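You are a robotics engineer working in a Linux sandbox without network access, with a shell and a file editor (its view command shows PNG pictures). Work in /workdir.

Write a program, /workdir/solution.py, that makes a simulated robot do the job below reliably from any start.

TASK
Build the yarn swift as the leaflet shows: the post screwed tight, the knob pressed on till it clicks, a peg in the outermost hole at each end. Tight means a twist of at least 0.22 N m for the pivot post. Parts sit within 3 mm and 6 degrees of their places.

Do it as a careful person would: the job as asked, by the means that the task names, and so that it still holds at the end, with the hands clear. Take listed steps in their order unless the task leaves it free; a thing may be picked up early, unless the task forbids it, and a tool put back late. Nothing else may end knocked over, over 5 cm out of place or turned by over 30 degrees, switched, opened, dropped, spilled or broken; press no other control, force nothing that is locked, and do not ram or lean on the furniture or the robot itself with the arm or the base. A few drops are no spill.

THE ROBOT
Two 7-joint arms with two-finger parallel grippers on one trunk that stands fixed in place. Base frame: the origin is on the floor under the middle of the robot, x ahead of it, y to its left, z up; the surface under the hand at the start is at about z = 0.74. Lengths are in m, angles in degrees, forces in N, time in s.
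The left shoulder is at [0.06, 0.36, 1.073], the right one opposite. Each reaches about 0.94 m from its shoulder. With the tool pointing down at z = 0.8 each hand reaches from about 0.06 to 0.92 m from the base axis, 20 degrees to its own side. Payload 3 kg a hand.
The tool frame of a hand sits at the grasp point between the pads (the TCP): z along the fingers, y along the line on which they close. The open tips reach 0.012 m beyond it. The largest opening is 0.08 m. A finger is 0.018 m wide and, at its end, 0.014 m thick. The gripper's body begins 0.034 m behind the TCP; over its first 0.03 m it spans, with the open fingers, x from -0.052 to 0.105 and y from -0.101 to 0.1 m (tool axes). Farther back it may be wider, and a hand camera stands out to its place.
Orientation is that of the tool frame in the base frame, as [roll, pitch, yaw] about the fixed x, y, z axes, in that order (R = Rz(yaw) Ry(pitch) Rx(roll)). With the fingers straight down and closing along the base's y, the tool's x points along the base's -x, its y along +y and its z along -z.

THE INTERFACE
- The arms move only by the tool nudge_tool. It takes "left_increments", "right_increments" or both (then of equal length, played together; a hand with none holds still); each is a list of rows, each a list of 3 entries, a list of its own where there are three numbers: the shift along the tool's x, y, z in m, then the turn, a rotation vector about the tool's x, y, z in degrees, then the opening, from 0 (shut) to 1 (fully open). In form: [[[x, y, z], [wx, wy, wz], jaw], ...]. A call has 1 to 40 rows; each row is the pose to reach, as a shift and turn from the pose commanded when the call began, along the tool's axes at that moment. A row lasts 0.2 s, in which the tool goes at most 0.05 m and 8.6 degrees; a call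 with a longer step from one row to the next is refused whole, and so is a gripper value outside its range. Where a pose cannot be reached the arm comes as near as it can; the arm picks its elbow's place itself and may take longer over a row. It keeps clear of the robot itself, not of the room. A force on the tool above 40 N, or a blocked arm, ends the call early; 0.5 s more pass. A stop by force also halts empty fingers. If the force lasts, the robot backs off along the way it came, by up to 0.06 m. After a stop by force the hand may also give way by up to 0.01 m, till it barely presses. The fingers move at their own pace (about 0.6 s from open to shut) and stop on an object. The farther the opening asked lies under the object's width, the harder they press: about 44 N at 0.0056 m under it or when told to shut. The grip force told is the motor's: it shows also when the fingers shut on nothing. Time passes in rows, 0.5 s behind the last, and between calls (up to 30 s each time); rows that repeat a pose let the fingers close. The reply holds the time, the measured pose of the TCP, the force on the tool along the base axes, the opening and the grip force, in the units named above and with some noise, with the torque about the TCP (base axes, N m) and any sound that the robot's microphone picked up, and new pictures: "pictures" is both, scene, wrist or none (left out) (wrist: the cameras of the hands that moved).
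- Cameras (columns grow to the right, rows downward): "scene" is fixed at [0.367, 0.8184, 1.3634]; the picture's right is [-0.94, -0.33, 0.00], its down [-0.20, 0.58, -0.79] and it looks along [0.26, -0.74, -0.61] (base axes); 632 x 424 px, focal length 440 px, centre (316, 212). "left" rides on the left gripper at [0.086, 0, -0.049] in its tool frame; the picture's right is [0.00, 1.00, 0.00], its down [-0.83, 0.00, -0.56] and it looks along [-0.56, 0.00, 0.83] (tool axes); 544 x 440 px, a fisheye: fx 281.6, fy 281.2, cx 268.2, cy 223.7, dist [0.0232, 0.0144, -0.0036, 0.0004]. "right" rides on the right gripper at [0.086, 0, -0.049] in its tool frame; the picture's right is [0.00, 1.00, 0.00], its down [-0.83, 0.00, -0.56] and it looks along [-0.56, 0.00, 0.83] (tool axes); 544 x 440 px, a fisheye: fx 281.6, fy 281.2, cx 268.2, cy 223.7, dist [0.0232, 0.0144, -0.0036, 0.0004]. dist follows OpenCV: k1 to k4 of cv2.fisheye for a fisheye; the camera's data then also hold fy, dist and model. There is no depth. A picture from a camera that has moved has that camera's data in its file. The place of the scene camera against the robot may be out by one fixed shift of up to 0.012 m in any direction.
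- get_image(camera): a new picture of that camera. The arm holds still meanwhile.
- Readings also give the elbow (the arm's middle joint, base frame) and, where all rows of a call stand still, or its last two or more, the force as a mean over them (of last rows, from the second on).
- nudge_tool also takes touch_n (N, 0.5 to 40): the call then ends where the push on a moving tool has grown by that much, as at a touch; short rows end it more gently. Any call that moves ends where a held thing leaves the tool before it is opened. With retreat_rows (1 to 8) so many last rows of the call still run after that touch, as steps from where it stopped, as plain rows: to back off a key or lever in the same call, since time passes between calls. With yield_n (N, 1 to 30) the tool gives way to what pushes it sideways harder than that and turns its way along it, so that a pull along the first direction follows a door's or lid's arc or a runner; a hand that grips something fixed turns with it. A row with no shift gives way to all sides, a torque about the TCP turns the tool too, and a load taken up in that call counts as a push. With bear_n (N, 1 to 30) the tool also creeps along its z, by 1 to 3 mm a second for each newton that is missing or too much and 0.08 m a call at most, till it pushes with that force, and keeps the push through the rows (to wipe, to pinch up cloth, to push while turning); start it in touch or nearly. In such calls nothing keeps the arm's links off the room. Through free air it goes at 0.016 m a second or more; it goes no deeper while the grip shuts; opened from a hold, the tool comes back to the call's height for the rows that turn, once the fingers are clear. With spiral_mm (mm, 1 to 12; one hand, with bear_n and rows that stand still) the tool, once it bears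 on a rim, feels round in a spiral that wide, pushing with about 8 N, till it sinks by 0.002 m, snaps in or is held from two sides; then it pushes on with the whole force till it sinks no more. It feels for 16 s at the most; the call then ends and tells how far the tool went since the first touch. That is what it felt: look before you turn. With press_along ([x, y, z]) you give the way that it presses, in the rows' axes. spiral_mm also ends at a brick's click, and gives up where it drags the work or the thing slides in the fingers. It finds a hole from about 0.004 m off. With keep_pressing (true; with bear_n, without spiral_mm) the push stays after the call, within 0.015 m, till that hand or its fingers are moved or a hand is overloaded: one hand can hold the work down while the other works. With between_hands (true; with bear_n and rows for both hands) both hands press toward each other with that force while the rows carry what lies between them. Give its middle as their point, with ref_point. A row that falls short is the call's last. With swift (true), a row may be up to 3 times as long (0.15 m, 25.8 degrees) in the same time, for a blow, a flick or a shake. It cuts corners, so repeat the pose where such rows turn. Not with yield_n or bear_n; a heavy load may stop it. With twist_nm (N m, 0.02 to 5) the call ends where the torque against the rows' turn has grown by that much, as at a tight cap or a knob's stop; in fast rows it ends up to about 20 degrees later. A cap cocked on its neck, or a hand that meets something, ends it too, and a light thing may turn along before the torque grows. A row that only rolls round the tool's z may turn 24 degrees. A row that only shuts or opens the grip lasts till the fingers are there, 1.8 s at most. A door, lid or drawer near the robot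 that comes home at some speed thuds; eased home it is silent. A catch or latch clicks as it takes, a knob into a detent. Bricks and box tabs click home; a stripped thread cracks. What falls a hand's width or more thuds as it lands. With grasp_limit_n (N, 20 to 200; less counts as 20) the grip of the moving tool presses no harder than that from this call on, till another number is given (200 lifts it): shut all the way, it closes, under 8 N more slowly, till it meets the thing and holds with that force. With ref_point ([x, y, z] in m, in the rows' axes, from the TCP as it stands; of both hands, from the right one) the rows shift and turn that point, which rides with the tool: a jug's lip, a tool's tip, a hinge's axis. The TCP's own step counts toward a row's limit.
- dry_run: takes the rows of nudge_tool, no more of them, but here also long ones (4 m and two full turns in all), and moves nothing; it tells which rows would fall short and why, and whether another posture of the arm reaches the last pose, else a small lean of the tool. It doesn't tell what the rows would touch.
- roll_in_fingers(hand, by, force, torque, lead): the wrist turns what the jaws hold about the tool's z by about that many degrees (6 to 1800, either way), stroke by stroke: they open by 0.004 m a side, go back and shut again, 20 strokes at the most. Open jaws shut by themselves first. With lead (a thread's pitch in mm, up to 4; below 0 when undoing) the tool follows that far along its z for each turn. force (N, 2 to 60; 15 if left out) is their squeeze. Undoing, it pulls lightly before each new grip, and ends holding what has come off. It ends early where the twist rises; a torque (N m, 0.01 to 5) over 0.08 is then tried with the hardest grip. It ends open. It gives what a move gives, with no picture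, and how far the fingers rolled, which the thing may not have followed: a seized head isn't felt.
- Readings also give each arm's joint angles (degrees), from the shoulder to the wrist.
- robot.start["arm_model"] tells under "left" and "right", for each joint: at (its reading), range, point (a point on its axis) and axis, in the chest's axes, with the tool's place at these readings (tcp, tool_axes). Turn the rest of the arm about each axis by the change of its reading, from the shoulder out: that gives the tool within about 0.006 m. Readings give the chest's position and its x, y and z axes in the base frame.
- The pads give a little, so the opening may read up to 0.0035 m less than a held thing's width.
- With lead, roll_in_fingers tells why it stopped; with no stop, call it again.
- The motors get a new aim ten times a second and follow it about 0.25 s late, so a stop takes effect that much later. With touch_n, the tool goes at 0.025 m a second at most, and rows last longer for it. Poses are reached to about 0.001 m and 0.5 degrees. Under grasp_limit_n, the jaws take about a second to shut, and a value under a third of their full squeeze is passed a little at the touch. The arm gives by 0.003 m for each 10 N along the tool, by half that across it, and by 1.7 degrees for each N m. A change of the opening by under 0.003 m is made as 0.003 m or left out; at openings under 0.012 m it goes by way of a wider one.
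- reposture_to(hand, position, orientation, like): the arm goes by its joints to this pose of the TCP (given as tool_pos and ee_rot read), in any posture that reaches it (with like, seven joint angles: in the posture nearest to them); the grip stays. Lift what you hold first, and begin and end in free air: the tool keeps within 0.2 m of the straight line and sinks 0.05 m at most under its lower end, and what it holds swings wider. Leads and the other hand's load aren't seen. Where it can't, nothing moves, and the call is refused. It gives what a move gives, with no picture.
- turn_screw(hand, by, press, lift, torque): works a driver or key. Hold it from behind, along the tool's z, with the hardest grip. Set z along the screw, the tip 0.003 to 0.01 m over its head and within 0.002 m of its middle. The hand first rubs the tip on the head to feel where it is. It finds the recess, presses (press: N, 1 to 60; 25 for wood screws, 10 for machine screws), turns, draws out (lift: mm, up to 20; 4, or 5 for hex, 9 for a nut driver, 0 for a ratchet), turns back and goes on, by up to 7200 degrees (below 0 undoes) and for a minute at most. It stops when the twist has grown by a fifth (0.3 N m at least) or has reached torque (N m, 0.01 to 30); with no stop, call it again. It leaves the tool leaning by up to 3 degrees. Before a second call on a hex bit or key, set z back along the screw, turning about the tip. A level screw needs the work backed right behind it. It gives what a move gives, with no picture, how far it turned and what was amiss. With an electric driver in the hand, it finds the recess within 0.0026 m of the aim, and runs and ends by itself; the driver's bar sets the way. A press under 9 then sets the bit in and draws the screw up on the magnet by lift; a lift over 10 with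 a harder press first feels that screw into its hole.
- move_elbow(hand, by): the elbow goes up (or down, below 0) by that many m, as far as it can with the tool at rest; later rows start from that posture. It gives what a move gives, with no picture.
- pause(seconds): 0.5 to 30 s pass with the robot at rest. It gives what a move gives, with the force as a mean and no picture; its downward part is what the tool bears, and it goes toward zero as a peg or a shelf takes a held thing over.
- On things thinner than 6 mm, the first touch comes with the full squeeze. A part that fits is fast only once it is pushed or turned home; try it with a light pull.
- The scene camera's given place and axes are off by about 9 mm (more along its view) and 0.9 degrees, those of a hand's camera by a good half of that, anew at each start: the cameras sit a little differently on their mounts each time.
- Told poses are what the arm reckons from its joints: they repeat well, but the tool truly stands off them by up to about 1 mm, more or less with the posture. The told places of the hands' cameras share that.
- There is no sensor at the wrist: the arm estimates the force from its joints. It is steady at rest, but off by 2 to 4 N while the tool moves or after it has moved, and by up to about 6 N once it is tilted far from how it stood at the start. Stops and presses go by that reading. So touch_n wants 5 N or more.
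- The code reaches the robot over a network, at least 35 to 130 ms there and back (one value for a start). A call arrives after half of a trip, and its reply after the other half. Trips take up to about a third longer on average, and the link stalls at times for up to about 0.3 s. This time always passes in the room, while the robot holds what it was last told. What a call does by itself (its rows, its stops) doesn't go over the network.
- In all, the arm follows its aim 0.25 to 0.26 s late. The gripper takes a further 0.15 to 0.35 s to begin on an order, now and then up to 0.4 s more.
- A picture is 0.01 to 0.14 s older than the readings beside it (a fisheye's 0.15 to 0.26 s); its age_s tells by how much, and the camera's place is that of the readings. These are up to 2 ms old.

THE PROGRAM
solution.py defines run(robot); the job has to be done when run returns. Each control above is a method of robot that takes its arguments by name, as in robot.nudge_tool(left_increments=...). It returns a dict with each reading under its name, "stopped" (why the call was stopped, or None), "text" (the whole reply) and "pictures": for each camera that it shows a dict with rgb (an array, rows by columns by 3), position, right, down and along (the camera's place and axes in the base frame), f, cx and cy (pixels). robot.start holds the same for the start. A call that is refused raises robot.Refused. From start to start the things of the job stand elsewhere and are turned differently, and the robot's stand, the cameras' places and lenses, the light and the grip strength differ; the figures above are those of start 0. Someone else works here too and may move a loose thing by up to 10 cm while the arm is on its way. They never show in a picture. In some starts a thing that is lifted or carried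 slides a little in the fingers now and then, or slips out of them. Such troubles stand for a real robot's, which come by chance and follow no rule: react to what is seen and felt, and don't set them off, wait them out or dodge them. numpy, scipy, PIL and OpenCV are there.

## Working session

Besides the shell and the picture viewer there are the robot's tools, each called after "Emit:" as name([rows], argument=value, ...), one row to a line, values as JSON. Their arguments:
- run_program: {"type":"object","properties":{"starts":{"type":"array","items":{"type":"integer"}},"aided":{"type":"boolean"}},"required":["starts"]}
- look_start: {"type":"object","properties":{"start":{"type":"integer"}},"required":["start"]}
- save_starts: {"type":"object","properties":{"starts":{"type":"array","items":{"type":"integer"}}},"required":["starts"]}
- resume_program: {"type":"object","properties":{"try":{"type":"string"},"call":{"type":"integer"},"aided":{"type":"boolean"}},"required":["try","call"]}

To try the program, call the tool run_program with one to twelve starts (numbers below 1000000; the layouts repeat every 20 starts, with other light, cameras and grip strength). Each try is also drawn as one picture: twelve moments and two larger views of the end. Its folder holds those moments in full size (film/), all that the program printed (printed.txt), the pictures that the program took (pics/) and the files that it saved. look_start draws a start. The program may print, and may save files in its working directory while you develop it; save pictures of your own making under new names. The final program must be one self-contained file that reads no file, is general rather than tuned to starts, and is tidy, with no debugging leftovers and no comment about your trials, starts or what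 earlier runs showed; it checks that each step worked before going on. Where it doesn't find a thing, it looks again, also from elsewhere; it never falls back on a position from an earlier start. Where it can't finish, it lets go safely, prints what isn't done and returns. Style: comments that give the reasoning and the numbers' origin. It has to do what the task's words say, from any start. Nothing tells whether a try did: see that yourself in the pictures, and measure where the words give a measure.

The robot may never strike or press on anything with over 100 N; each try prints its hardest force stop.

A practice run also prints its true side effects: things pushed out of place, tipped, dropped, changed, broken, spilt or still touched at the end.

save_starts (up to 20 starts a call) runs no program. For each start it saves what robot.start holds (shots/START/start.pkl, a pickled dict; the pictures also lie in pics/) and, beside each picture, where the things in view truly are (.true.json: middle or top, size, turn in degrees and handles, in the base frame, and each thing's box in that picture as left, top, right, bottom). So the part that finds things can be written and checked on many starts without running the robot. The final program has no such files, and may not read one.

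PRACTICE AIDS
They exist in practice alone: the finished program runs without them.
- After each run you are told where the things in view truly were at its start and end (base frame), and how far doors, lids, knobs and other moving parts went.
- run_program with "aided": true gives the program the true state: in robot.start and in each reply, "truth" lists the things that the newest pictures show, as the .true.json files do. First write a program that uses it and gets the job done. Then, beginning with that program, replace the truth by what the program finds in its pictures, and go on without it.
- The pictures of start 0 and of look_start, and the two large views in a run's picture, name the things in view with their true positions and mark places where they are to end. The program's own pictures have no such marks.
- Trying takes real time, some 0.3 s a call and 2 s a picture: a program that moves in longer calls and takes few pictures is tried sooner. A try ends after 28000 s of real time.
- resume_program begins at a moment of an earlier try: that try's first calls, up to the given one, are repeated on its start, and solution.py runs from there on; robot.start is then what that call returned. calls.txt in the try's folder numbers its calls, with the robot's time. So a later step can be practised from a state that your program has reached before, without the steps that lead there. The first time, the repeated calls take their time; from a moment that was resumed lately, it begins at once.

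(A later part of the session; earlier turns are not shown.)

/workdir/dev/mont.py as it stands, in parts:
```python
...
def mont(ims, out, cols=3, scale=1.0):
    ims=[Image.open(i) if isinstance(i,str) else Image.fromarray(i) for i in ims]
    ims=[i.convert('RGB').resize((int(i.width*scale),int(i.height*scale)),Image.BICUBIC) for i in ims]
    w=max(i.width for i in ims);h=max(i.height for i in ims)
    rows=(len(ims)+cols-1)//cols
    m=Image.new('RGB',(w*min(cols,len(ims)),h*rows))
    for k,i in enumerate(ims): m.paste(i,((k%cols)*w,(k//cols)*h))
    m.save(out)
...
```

```bash
cd /workdir && cat dev/p3_fit.py dev/p5_arm.py dev/dbg.py dev/mont.py dev/lib0.py
```

```text
# ----------------------------------------------------------------------------- fitting shapes to edges


def warmth(rgb):
    """All parts are brown, tan, brass or red; the table is grey and the trays are blue."""
    return (rgb[..., 0] - rgb[..., 2]) / (rgb.sum(-1) + 30.0)


class Part:
    def __init__(self, shape, pose):
        self.shape, self.pose = shape, pose
        self.support = 0.0     # share of its visible outline that the last fit found in the pictures


def hidden(points, eye, solids):
    """Which points have one of the (shape, pose, margin) solids between them and the eye."""
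    depths = np.concatenate([np.arange(2, 20, 2), np.arange(20, 220, 5)]) * MM
    gap = np.linalg.norm(eye - points, axis=1)[:, None]
    trail = points[:, None] + unit(eye - points)[:, None] * np.minimum(depths, gap)[..., None]
    blocked = np.zeros(len(points), bool)
    for shape, pose, margin in solids:
        blocked |= shape.holds(pose.inverse()(trail), margin).any(1)
    return blocked


def visible_edges(part, view, others):
    """The part's edge samples that the view should show: points, tangents, outward directions (own frame), kinds."""
    eye = view.pose.p
    edges = part.shape.edges(part.pose.inverse()(eye))
    world = part.pose(edges[0])
    keep = view.inside(view.project(world), 6) & ((world - eye) @ view.pose.R[:, 2] > 0.01)
    solids = [(o.shape, o.pose, -0.3 * MM) for o in others if o is not part] + view.solids
    own = [(part.shape, part.pose, -0.3 * MM)]
    plain = keep & (edges[3] != BORE)       # bores are not cut out of the solids
    keep[plain] = ~hidden(world[plain], eye, own)
    keep[keep] = ~hidden(world[keep], eye, solids)
    return [column[keep] for column in edges]


def find_edges(part, view, edges, reach):
    """Looks across each edge sample, `reach` pixels either way. Gives the found pixel, the normal and a weight."""
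    points, tangents, outward, kinds = edges
    uv = view.project(part.pose(points))
    along = unit(view.project(part.pose(points + 0.2 * MM * tangents)) - uv + 1e-9)
    normal = along[:, ::-1] * [1, -1]
    normal *= np.where(np.sum(normal * (view.project(part.pose(points + 0.2 * MM * outward)) - uv), 1) < 0, -1, 1)[:, None]
    s = np.arange(-reach - 2.5, reach + 2.6, 0.5)
    line = uv[:, None] + s[None, :, None] * normal[:, None]
    colour = sum(view.sample(line + k * along[:, None]) for k in (-1.2, 0, 1.2)) / 3
    inner, outer, s = colour[:, :-10], colour[:, 10:], s[5:-5]       # 2.5 px inside and outside of each candidate
    step = colour[:, 7:-3] - colour[:, 3:-7]
    strength = np.linalg.norm(step, axis=2)
    warm_in = warmth(inner) - view.grey
    fall = warmth(inner) - warmth(outer)
    # An outline has the part's warm colour inside; a bore is darker inside; steel is colourless inside.
    belief = np.select([kinds[:, None] == k for k in (OUTLINE, CREASE, BORE)],
                       [np.clip(warm_in / 0.05, 0.05, 1) * np.clip(0.5 + fall / 0.15, 0.15, 1),
                        np.clip(np.minimum(warm_in, warmth(outer) - view.grey) / 0.06, 0, 1) * np.clip(1 - np.abs(fall) / 0.12, 0, 1),
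                        1.0 * (step.sum(2) > 0)],
                       np.clip(1.5 - np.abs(warm_in) / 0.1, 0.1, 1))
    peak = np.zeros_like(strength, bool)
    peak[:, 1:-1] = (strength[:, 1:-1] >= strength[:, :-2]) & (strength[:, 1:-1] > strength[:, 2:])
    score = peak * belief * np.sqrt(strength) * np.exp(-0.5 * (s / (1.2 * reach)) ** 2)
    rows, best = np.arange(len(uv)), np.clip(score.argmax(1), 1, len(s) - 2)
    before, here, after = (strength[rows, best + k] for k in (-1, 0, 1))
    offset = s[best] + 0.5 * np.clip(0.5 * (before - after) / np.minimum(before - 2 * here + after, -1e-6), -1, 1)
    weight = (score[rows, best] > 0) * belief[rows, best] * np.clip((here - 5) / 20, 0, 1)    # 5 grey levels is grain
    return uv + offset[:, None] * normal, normal, weight * np.where(kinds == CREASE, 0.3, 1.0)


def nudged(pose, by):
    """A pose moved by six numbers: mm along and degrees about the base axes."""
    return Pose(pose.p + by[:3] * MM, turn(by[3:]) @ pose.R)


def fit(parts, views, slack, reaches=(10, 6, 4, 3, 2.5), others=(), mount=None):
    """Moves the parts till their edges lie on those in the views (Gauss-Newton with Cauchy weights).

    `slack` is how far each part may be from its present pose (sigmas: mm and degrees, base axes).
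    With `mount`, that camera's calibration is fitted as well."""
    slack = np.broadcast_to(np.array(slack, float), (len(parts), 6)).ravel()
    if mount is not None:
        slack = np.concatenate([slack, [5, 5, 5, 0.6, 0.6, 0.6]])      # the mount's stated scatter
    moved = np.zeros(len(slack))
    for reach in reaches:
        pairs = []
        for i, part in enumerate(parts):
            for view in views:
                edges = visible_edges(part, view, list(parts) + list(others))
                if len(edges[0]):
                    pairs.append((i, part, view, edges, *find_edges(part, view, edges, reach)))
        for _ in range(3):
            normal_matrix, gradient = np.diag(1 / slack**2), -moved / slack**2
            found, expected = np.zeros(len(parts)), np.zeros(len(parts))
            for i, part, view, edges, target, normal, weight in pairs:
                camera, world = view.pose, part.pose(edges[0])
                local = camera.inverse()(world)
                uv = view.pixels(local)
                miss = np.sum((target - uv) * normal, 1)
                slope = np.column_stack([np.sum((view.pixels(local + 1e-5 * d) - uv) * normal, 1) / 1e-5 for d in (X, Y, Z)])
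                in_base = slope @ camera.R.T
                jacobian = np.zeros((len(uv), len(slack)))
                jacobian[:, 6 * i:6 * i + 6] = np.hstack([in_base * MM, np.radians(np.cross(world - part.pose.p, in_base))])
                if view.mount is mount:
                    jacobian[:, -6:] = -np.hstack([slope * MM, np.radians(np.cross(local, slope))])
                w = 0.5 * weight / (1 + (miss / (0.3 * reach)) ** 2)
                normal_matrix += jacobian.T @ (jacobian * w[:, None])
                gradient += jacobian.T @ (w * miss)
                outline = edges[3] == OUTLINE
                found[i] += np.sum(outline & (weight > 0.2) & (np.abs(miss) < 1.5))
                expected[i] += outline.sum()
            delta = np.linalg.solve(normal_matrix, gradient)
            moved += delta
            for i, part in enumerate(parts):
                part.pose = nudged(part.pose, delta[6 * i:6 * i + 6])
                part.support = found[i] / max(expected[i], 15)
            if mount is not None:
                mount[0] = mount[0] @ nudged(Pose(), delta[-6:])


# ----------------------------------------------------------------------------- the arms

FULL_OPENING = 0.08


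def tool_axes(yaw, lean=0.0):
    """Fingers down, turned by `yaw`; a positive lean points them away from the camera's side, as in reaching ahead."""
    return turn(yaw * Z) @ turn(-lean * Y) @ DOWN


class Chain:
    """An arm's joints, to judge beforehand whether a pose is in easy reach."""

    def __init__(self, model, chest):
        self.points, self.axes = chest(model["point"]), np.array(model["axis"]) @ chest.R.T
        self.home, self.limits = np.array(model["at"]), np.array(model["range"])
        self.tool = chest @ Pose(model["tcp"], Rotation.from_matrix(np.array(model["tool_axes"]).T).as_matrix())

    def forward(self, joints):
        """The tool's pose and each joint's point and axis."""
        turns = turn(self.axes * (joints - self.home)[:, None])
        moved, points, axes = Pose(), [], []
        for point, axis, R in zip(self.points, self.axes, turns):
            points.append(moved(point))
            axes.append(moved.R @ axis)
            moved = moved @ Pose(point - R @ point, R)
        return moved @ self.tool, np.array(points), np.array(axes)

    def solve(self, pose):
        """Joint angles for a pose with the elbow up (third joint at 0), or None."""
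        joints = np.array([0.0, 20, 0, 110, 0, 50, 0])
        outward = pose.p - 0.21 * pose.R[:, 2] - self.points[0]       # the wrist is 0.21 m behind the TCP
        joints[0] = heading(outward) * np.sign(self.axes[0, 2])
        now, _, axes = self.forward(joints)
        wanted = swing(pose.R[:, 2], now.R[:, 2]) @ pose.R
        joints[6] = turn_vector(wanted @ now.R.T) @ axes[6]
        free = [0, 1, 3, 4, 5, 6]
        for _ in range(40):
            now, points, axes = self.forward(joints)
            miss = np.concatenate([pose.p - now.p, 0.3 * np.radians(turn_vector(pose.R @ now.R.T))])
            if np.linalg.norm(miss) < 1 * MM:
                middle = self.limits[6].mean()
                joints[6] = middle + wrap(joints[6] - middle)
                return joints
            jacobian = np.hstack([np.cross(axes, now.p - points), 0.3 * axes])[free].T
            step = np.degrees(np.linalg.solve(jacobian.T @ jacobian + 1e-4 * np.eye(6), jacobian.T @ miss))
            joints[free] += step / max(1, np.abs(step).max() / 20)
        return None

    def ease(self, pose):
        """Degrees to spare at the tightest joint; negative where the pose is out of reach."""
        joints = self.solve(pose)
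        if joints is None:
            return -90.0
        spare = np.minimum(joints - self.limits[:, 0], self.limits[:, 1] - joints)
        stretched = (joints[3] - 30) / 2      # the arm is at its longest with the elbow near 27 degrees
        return min(spare.min(), stretched, 75 - abs(joints[4]))
import pickle,sys,numpy as np,cv2
sys.path.insert(0,'/workdir/dev')
from mont import mont
np.set_printoptions(precision=4,suppress=True,linewidth=160)
def overlay(view, parts, scale=2, box=None, found=True, gamma=0.8):
    im=(255*(np.clip(view.rgb,0,255)/255.)**gamma).astype(np.uint8)
    if box is None: x0,y0,x1,y1=0,0,im.shape[1],im.shape[0]
    else: x0,y0,x1,y1=box
    im=cv2.copyMakeBorder(im,200,200,200,200,cv2.BORDER_CONSTANT)[y0+200:y1+200,x0+200:x1+200]
    im=cv2.resize(im,None,fx=scale,fy=scale,interpolation=cv2.INTER_CUBIC)
    for p in parts:
        e=visible_edges(p,view,parts)
        if not len(e[0]): continue
        uv=view.project(p.pose(e[0]))
        for q,k in zip(uv,e[3]):
            cv2.circle(im,tuple((((q-[x0,y0]+.5)*scale-.5)*16).astype(int).tolist()),20,[(0,255,0),(255,255,0),(255,0,255),(0,255,255)][k],-1,cv2.LINE_AA,4)
    return np.ascontiguousarray(np.rot90(im,2))
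def around(view,P,s):
    u=view.project(np.array(P)).astype(int); return (u[0]-s,u[1]-s,u[0]+s,u[1]+s)
def pstr(pose):
    return f"{pose.p*1000} yaw {heading(pose.R[:,0]):.2f} up {np.degrees(pose.R[:2,2])}"
def truth_part(t):
    n=t['name']; c=np.array(t['centre'],float)
    if n=='studded foot bar': return Part(STUD_BAR, flat([c[0],c[1],t['foot_top_z'][0]+0.023],t['yaw']))
    if n=='cross foot': return Part(CROSS_FOOT, flat(c+[0,0,0.0115],t['yaw']))
    if n=='notched arm': return Part(LOWER_ARM if t['tilt']<90 else UPPER_ARM, flat(c+[0,0,0.009],t['yaw']))
    s={'bearing collar':COLLAR,'pivot post':POST,'axle knob':KNOB,'yarn peg':PEG}.get(n)
    if s: return Part(s, flat([c[0],c[1],t['foot_top_z'][0]]))
import sys
from PIL import Image
def mont(ims, out, cols=3, scale=1.0):
    ims=[Image.open(i) if isinstance(i,str) else Image.fromarray(i) for i in ims]
    ims=[i.convert('RGB').resize((int(i.width*scale),int(i.height*scale)),Image.BICUBIC) for i in ims]
    w=max(i.width for i in ims);h=max(i.height for i in ims)
    rows=(len(ims)+cols-1)//cols
    m=Image.new('RGB',(w*min(cols,len(ims)),h*rows))
    for k,i in enumerate(ims): m.paste(i,((k%cols)*w,(k//cols)*h))
    m.save(out)
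if __name__=='__main__':
    mont(sys.argv[4:],sys.argv[1],int(sys.argv[2]),float(sys.argv[3]))
import numpy as np, cv2, pickle
from scipy.spatial.transform import Rotation as Rot
np.set_printoptions(precision=4, suppress=True)
DOWN = np.diag([-1.0, 1.0, -1.0])
def rz(a): return Rot.from_euler('z', a, degrees=True).as_matrix()
def ry(a): return Rot.from_euler('y', a, degrees=True).as_matrix()
def rx(a): return Rot.from_euler('x', a, degrees=True).as_matrix()
def rv(w): return Rot.from_rotvec(w, degrees=True).as_matrix()
def vr(R): return Rot.from_matrix(R).as_rotvec(degrees=True)
def down(yaw): return rz(yaw) @ DOWN
def split(R, h):
    q = Rot.from_matrix(R @ DOWN.T).as_quat()
    yaw = np.degrees(2*np.arctan2(q[2], q[3]))
    mid = 50 if h=='right' else -50
    yaw = (yaw-mid+180) % 360 - 180 + mid
    return yaw, vr(rz(-yaw) @ R @ DOWN.T)
class Bot:
    def __init__(s, robot):
        s.r = robot; s.last = dict(robot.start); s.jaw = {h: (0 if robot.start[h+'_grip_force']>5 else min(1, robot.start[h+'_opening']/0.08)) for h in ('left','right')}
        s.n = 0; s.log = []
    def upd(s, rep):
        s.last.update(rep); s.rep = rep; return rep
    def pose(s, h):
        return np.array(s.last[h+'_tool_pos'], float), Rot.from_euler('xyz', s.last[h+'_ee_rot'], degrees=True).as_matrix()
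    def go(s, h, p=None, R=None, jaw=None, step=0.04, turn=7.5, hold=1, **kw):
        p0, R0 = s.pose(h)
        p = p0 if p is None else np.array(p, float)
        if R is None: R = R0
        if jaw is not None: s.jaw[h] = jaw
        y0,t0 = split(R0,h); y1,t1 = split(R,h)
        n = max(1, int(np.ceil(max(np.linalg.norm(p-p0)/step, (abs(y1-y0)+np.linalg.norm(t1-t0))/turn))))
        way = [(p0+(p-p0)*k/n, rz(y0+(y1-y0)*k/n) @ rv(t0+(t1-t0)*k/n) @ DOWN) for k in range(1,n+1)]
        way += [way[-1]]*hold
        while way:
            m = 40 if abs(y1-y0)<170 else 20
            part, way = way[:m], way[m:]
            rows = [[(R0.T@(q-p0)).tolist(), vr(R0.T@Q).tolist(), s.jaw[h]] for q,Q in part]
            rep = s.upd(s.r.nudge_tool(**{h+'_increments': rows}, **kw))
            if rep['stopped']: print('STOP', rep['stopped']); break
            p0, R0 = part[-1]
        return rep
    def fine(s, h, p, R, **kw):
        s.go(h,p,R,**kw); s.go(h,p,R,hold=1)
    def snap(s, cam, name=None):
        rep = s.upd(s.r.get_image(camera=cam))
        pic = rep['pictures'][cam]
        s.log.append(dict(name=name, cam=cam, pic=pic, truth=rep.get('truth'), state={k:v for k,v in s.last.items() if k not in ('pictures','truth','text','arm_model')}))
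        return pic
    def save(s):
        pickle.dump(s.log, open('log.pkl','wb'))
    def say(s, tag, h):
        L = s.last
        extra = [l for l in s.rep['text'].split('\n') if not l.startswith(('left_','right_','chest','t:','left joints','right joints'))]
        print(tag, 't',L['t'], L[h+'_tool_pos'], L[h+'_ee_rot'], 'F',L[h+'_ft_force'], 'T',L[h+'_wrist_torque'], 'open',L[h+'_opening'], L[h+'_grip_force'], extra)
CAM = np.array([0.086,0,-0.049]); CAM_ALONG = np.array([-0.5617,0,0.8273])
def look_pose(target, dist, yaw, elev):
    R = rz(yaw) @ ry(elev-55.8) @ DOWN
    c = np.array(target) - dist * (R @ CAM_ALONG)
    return c - R @ CAM, R
def things(truth, name):
    if isinstance(truth, dict): truth = truth['things']
    return [t for t in truth if t['name']==name]
```

```bash
cd /workdir && cat dev/e3.py dev/e4.py dev/e5.py dev/e6.py dev/e7.py; ls shots/0 shots/0/pics; cat shots/0/pics/*scene*.true.json | head -c 5000
```

```text
def run(robot):
    b = Bot(robot)
    T = robot.start['truth']
    def view(h, name, tgt, dist, yaw, elev, safe=0.92):
        p,R = look_pose(tgt, dist, yaw, elev)
        p0,_ = b.pose(h)
        b.go(h, [p0[0],p0[1],max(p0[2],safe)], None)
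        b.go(h, [p[0],p[1],max(p[2],safe)], R)
        b.go(h, p, R, hold=2); b.snap(h,name)
        print(name, p, b.pose(h)[0], b.rep['stopped'])
    c = lambda n,k=0: np.array(things(T,n)[k]['centre'])
    b.go('left', [0.45,0.3,1.0], down(0))
    for yaw,el,d in ((0,56,.2),(-60,50,.18),(60,50,.18),(0,80,.22),(100,40,.18),(-90,60,.2),(30,25,.22)):
        view('right','tray', (c('axle knob')+c('pivot post'))/2, d, yaw, el)
    b.go('right', [0.45,-0.35,1.0], down(0))
    for yaw,el,d in ((0,56,.18),(-60,50,.15),(60,50,.15),(0,80,.22),(90,40,.18)):
        view('right','stud', c('studded foot bar'), d, yaw, el)
    b.go('right', [0.45,-0.35,1.0], down(0))
    for yaw,el,d in ((0,56,.2),(-60,50,.18),(60,50,.18),(0,80,.22),(-100,60,.2),(-150,60,.2)):
        view('left','arm', c('notched arm',1)*.5+c('notched arm',0)*.5, d, yaw, el)
    b.go('left', [0.5,0.3,1.0], down(0))
    pg = c('yarn peg',0); ya = things(T,'yarn peg')[0]['yaw']
    R = down(ya+180)
    b.go('right', [pg[0],pg[1],0.92], R, jaw=0.5)
    b.go('right', [pg[0],pg[1],0.834], R); b.snap('right','pegpre')
    b.go('right', jaw=0, hold=4); b.say("grip","right"); b.snap("right","peggrip")
    b.go('right', [pg[0],pg[1],0.86], R, step=0.003); b.say("lift","right")
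    b.go('right', [pg[0],pg[1],0.96], R);  b.snap('right','peglift')
    b.go('right', [0.5,-0.1,0.96], down(0));  b.snap('right','peglift')
    p,R = look_pose([0.5,-0.1,0.9], 0.24, -90, 25)
    b.go('left', [p[0],p[1]+0.1,p[2]], R); b.go('left',p,R,hold=2); b.snap('left','pegside')
    print(things(b.rep["truth"],"yarn peg")); b.say("end","right")
    b.save()
def run(robot):
    b = Bot(robot)
    T = robot.start['truth']
    c = lambda n,k=0: np.array(things(T,n)[k]['centre'])
    ya = lambda n,k=0: things(T,n)[k]['yaw']
    def show(h,*names):
        b.snap(h); 
        for n in names: print('   ',[(t['centre'],t['yaw'],t['tilt'],t['foot_top_z']) for t in things(b.rep['truth'],n)])
    S = c('studded foot bar')*[1,1,0]; sy = ya('studded foot bar')
    up = lambda z: np.array([0,0,z])
    # cross foot
    y = ya('cross foot'); R = down(y); g = c('cross foot')*[1,1,0] + rz(y)[:,0]*0.033
    b.go('left', g+up(0.85), R, jaw=0.75); b.fine('left', g+up(0.7555), R); b.go('left', jaw=0, hold=4); b.say('grip','left')
    b.go('left', g+up(0.80), R); show('left','cross foot')
    y = sy+90; R = down(y); g = S + rz(y)[:,0]*0.033
    b.go('left', g+up(0.80), R); b.fine('left', g+up(0.795), R); show('left','cross foot'); b.say('hover','left')
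    b.go('left', g+up(0.753), R, touch_n=8); b.say('down','left'); show('left','cross foot','studded foot bar')
    b.go('left', jaw=0.7, hold=3); b.go('left', g+up(0.9), R); show('left','cross foot','studded foot bar')
    b.go('left', [0.5,0.3,0.95], down(0))
    # post
    R = down(0); g = c('pivot post')*[1,1,0]
    b.go('right', g+up(0.9), R, jaw=0.4); b.fine('right', g+up(0.745+0.068), R); b.go('right', jaw=0, hold=4); b.say('grip','right')
    b.go('right', g+up(0.95), R); show('right','pivot post')
    b.go('right', S+up(0.95), R); b.fine('right', S+up(0.78+0.068), R); show('right','pivot post'); b.say('hover','right')
    b.go('right', S+up(0.763+0.068), R, touch_n=6, step=0.002); b.say('down','right'); show('right','pivot post','studded foot bar')
    for k in range(3):
        b.upd(robot.roll_in_fingers(hand='right', by=720, force=30, torque=0.3, lead=1.25)); b.say('roll','right'); show('right','pivot post','studded foot bar')
    b.save()
def run(robot):
    b = Bot(robot); h='right'
    def show(h,*names):
        b.snap(h); 
        print('   ',[(t['centre'],t['yaw'],t['tilt']) for n in names for t in things(b.rep['truth'],n)])
    S=np.array([0.563,-0.073,0.795])
    b.go(h, b.pose(h)[0]+[0,0,0.08], jaw=0.7)
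    R=rz(115)@ry(45)@DOWN
    b.go(h, S-R[:,2]*0.1, R); b.fine(h, S-R[:,2]*0.002, R, step=0.02); b.say('at',h); show(h,'pivot post','studded foot bar'); b.snap('scene')
    b.go(h, jaw=0, hold=5); b.say('grip',h); show(h,'pivot post','studded foot bar')
    dn=R.T@[0,0,-1]
    b.upd(robot.nudge_tool(right_increments=[[(dn*0.001*k).tolist(),[0,0,0],0] for k in (1,2,3,4,4,4)])); b.say('press',h)
    ref=[0,0,0.002]
    row=lambda a:[[0,0,0],(dn*a).tolist(),0]
    for k in range(24):
        b.upd(robot.nudge_tool(right_increments=[row(.75),row(1.5),row(1.5),row(1.5)], ref_point=ref)); b.say('turn',h); show(h,'pivot post','studded foot bar')
    b.save()
def run(robot):
    b = Bot(robot); h='right'
    K={}
    def show(h,*names):
        b.snap(h); 
        print('   ',[(t['centre'],t['yaw'],t['tilt']) for n in names for t in things(b.rep['truth'],n)])
    up = lambda z: np.array([0,0,z])
    b.go(h,jaw=0.7,hold=4); p,R=b.pose(h); b.go(h,p-R[:,2]*0.1,R); b.go(h,[0.5,-0.2,0.95],down(0))
    S=np.array([0.564,-0.074,0]); sy=-148
    R=down(0); g=np.array([0.429,-0.306,0])
    b.go(h,g+up(0.85),R,jaw=0.65); b.fine(h,g+up(0.758),R); b.go(h,jaw=0,hold=4); b.say('grip',h)
    b.go(h,g+up(0.89),R); b.go(h,S+up(0.89),R); b.fine(h,S+up(0.875),R); show(h,'bearing collar','pivot post')
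    b.go(h,S+up(0.8265),R,touch_n=6); b.say('down',h); b.go(h,jaw=0.6,hold=3); b.go(h,S+up(0.92),R); show(h,'bearing collar','pivot post')
    b.go(h,[0.45,-0.33,0.95],R)
    h='left'
    for c,y,y2 in (([0.709,0.375,0],-17,32),([0.689,0.31,0],-17,-58)):
        R=down(y); g=np.array(c)+rz(y)[:,0]*0.033
        b.go(h,g+up(0.87),R,jaw=0.6); b.fine(h,g+up(0.765),R); b.go(h,jaw=0,hold=4); b.say('grip',h)
        b.go(h,g+up(0.89),R); R=down(y2); g=S+rz(y2)[:,0]*0.033
        b.go(h,g+up(0.89),R); b.fine(h,g+up(0.875),R); show(h,'notched arm','pivot post')
        b.go(h,g+up(0.836),R,touch_n=6); b.say('down',h); b.go(h,jaw=0.6,hold=3); b.go(h,g+up(0.92),R); show(h,'notched arm','pivot post')
    b.go(h,[0.5,0.3,0.95],down(0))
    h='right'; R=down(0); g=np.array([0.413,-0.364,0])
    b.go(h,g+up(0.85),R,jaw=0.6); b.fine(h,g+up(0.768),R); b.go(h,jaw=0,hold=4); b.say('grip',h)
    b.go(h,g+up(0.9),R); b.go(h,S+up(0.9),R); b.fine(h,S+up(0.885),R); show(h,'axle knob','pivot post')
    for z in np.arange(0.878,0.853,-0.002):
        b.upd(robot.nudge_tool(right_increments=[[[0,0,0.002],[0,0,0],0]]*2)); b.say('knob',h)
        if b.last['right_ft_force'][2]>28: break
    b.go(h,jaw=0.6,hold=3); b.go(h,S+up(0.93),R); show(h,'axle knob','pivot post','notched arm')
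    b.save()
def run(robot):
    b = Bot(robot); h='right'
    def show(h,*names):
        b.snap(h); 
        print('   ',[(t['centre'],t['yaw'],t['tilt']) for n in names for t in things(b.rep['truth'],n) if t['centre'][2]>0.81])
    up = lambda z: np.array([0,0,z])
    S=np.array([0.564,-0.074,0])
    for g,a in zip(([0.576,-0.338,0],[0.564,-0.382,0],[0.552,-0.425,0],[0.541,-0.469,0]),(122,32,212,-58)):
        g=np.array(g); R=down(-15)
        b.go(h,b.pose(h)[0]*[1,1,0]+up(0.98),None)
        b.go(h,g+up(0.98),R,jaw=0.4); b.fine(h,g+up(0.83),R); b.go(h,jaw=0,hold=4); b.say('grip',h)
        b.go(h,g+up(0.85),R,step=0.004); b.go(h,g+up(1.04),R)
        t=S+rz(a)[:,0]*0.165; R=down(15)
        b.go(h,t+up(1.04),R); b.fine(h,t+up(0.931),R); show(h,'yarn peg','notched arm')
        for k in range(7):
            b.upd(robot.nudge_tool(right_increments=[[[0,0,0.0035],[0,0,0],0]]*2)); b.say('peg',h)
        show(h,'yarn peg','notched arm')
        b.go(h,jaw=0.4,hold=3); b.go(h,t+up(0.98),R); show(h,'yarn peg','notched arm')
    b.save()
shots/0:
pics
start.pkl

shots/0/pics:
000_left.json
000_left.png
000_left.true.json
000_right.json
000_right.png
000_right.true.json
000_scene.json
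000_scene.png
000_scene.true.json
{"time_s": 0.0, "things": [{"name": "studded foot bar", "centre": [0.704, 0.068, 0.758], "size": [0.242, 0.036, 0.037], "yaw": -109.0, "tilt": 0, "foot_top_z": [0.74, 0.777], "box": [252, 167, 333, 227]}, {"name": "cross foot", "centre": [0.64, 0.278, 0.76], "size": [0.242, 0.036, 0.023], "yaw": -25.0, "tilt": 6, "foot_top_z": [0.739, 0.78], "box": [239, 226, 336, 298]}, {"name": "bearing collar", "centre": [0.507, -0.187, 0.751], "size": [0.032, 0.032, 0.012], "yaw": -97.0, "tilt": 0, "foot_top_z": [0.745, 0.757], "box": [395, 152, 408, 162]}, {"name": "notched arm", "centre": [0.726, 0.469, 0.762], "size": [0.36, 0.03, 0.018], "yaw": -8.0, "tilt": 0, "foot_top_z": [0.753, 0.771], "box": [105, 275, 287, 379]}, {"name": "notched arm", "centre": [0.717, 0.402, 0.762], "size": [0.36, 0.03, 0.018], "yaw": -8.0, "tilt": 180, "foot_top_z": [0.753, 0.771], "box": [134, 252, 309, 344]}, {"name": "yarn peg", "centre": [0.657, -0.199, 0.803], "size": [0.018, 0.018, 0.112], "yaw": -97.0, "tilt": 0, "foot_top_z": [0.747, 0.859], "box": [345, 108, 353, 143]}, {"name": "yarn peg", "centre": [0.651, -0.243, 0.803], "size": [0.018, 0.018, 0.112], "yaw": -97.0, "tilt": 0, "foot_top_z": [0.747, 0.859], "box": [352, 101, 360, 136]}, {"name": "yarn peg", "centre": [0.645, -0.288, 0.803], "size": [0.018, 0.018, 0.112], "yaw": -97.0, "tilt": 0, "foot_top_z": [0.747, 0.859], "box": [359, 95, 367, 129]}, {"name": "yarn peg", "centre": [0.639, -0.333, 0.803], "size": [0.018, 0.018, 0.112], "yaw": -97.0, "tilt": 0, "foot_top_z": [0.747, 0.859], "box": [365, 89, 373, 123]}, {"name": "pivot post", "centre": [0.556, -0.314, 0.792], "size": [0.034, 0.034, 0.094], "yaw": -97.0, "tilt": 0, "foot_top_z": [0.745, 0.839], "box": [388, 103, 401, 137]}, {"name": "axle knob",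 "centre": [0.499, -0.246, 0.76], "size": [0.028, 0.028, 0.031], "yaw": -97.0, "tilt": 0, "foot_top_z": [0.745, 0.776], "box": [404, 137, 415, 151]}, {"name": "blue peg tray", "centre": [0.569, -0.255, 0.751], "size": [0.23, 0.25, 0.023], "yaw": -97.0, "tilt": 0, "foot_top_z": [0.74, 0.763], "box": [328, 116, 440, 174]}, {"name": "blue arm tray", "centre": [0.716, 0.398, 0.746], "size": [0.23, 0.38, 0.013], "yaw": -98.0, "tilt": 0, "foot_top_z": [0.74, 0.753], "box": [94, 229, 340, 398]}]}
```

View /workdir/start0/pics/000_scene.png

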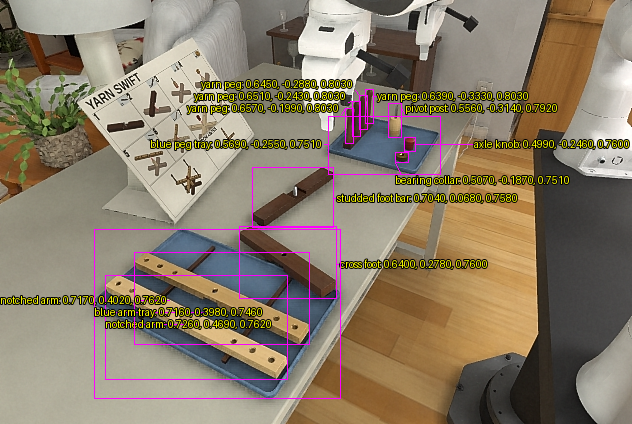

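```bash
cd /workdir && cat > dev/lay.py <<'EOF'
import json,glob,numpy as np
def layout(s):
    T=[]
    for f in sorted(glob.glob(f'/workdir/shots/{s}/pics/*.true.json')):
        for t in json.load(open(f))['things']:
            if not any(u['name']==t['name'] and np.allclose(u['centre'],t['centre']) for u in T): T.append(t)
    return T
if __name__=='__main__':
    import cv2
    ims=[]
    for s in range(20):
        im=np.full((300,470,3),200,np.uint8)
        f=lambda p:(int((0.75-p[1])*320),int((1.12-p[0])*320))
        for t in sorted(layout(s),key=lambda t:-t['size'][0]*t['size'][1]):
            c=np.array(t['centre'][:2]);a=np.radians(t['yaw']);u=np.array([np.cos(a),np.sin(a)]);v=np.array([-u[1],u[0]])
            P=[f(c+u*i*t['size'][0]/2+v*j*t['size'][1]/2) for i,j in((-1,-1),(1,-1),(1,1),(-1,1))]
            col={'studded foot bar':(90,40,20),'cross foot':(140,70,30),'notched arm':(230,180,90) if t['tilt']<90 else (250,220,150),'blue peg tray':(80,120,200),'blue arm tray':(80,120,200)}.get(t['name'],(200,0,0))
            cv2.fillPoly(im,[np.array(P)],col)
            if 3<t['tilt']<177: cv2.putText(im,str(t['tilt']),f(c),0,0.5,(0,0,0),1)
        cv2.putText(im,str(s),(5,20),0,0.7,(0,0,0),2)
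        for y in(.36,-.36): cv2.circle(im,f((0.06,y)),int(.78*320),(0,150,0),1)
        cv2.rectangle(im,(0,0),(469,299),(0,0,0))
        ims.append(im)
    from mont import mont
    mont(ims,'/workdir/v/lay.png',4)
EOF
cd dev && python lay.py
```

```text
(no output)
```

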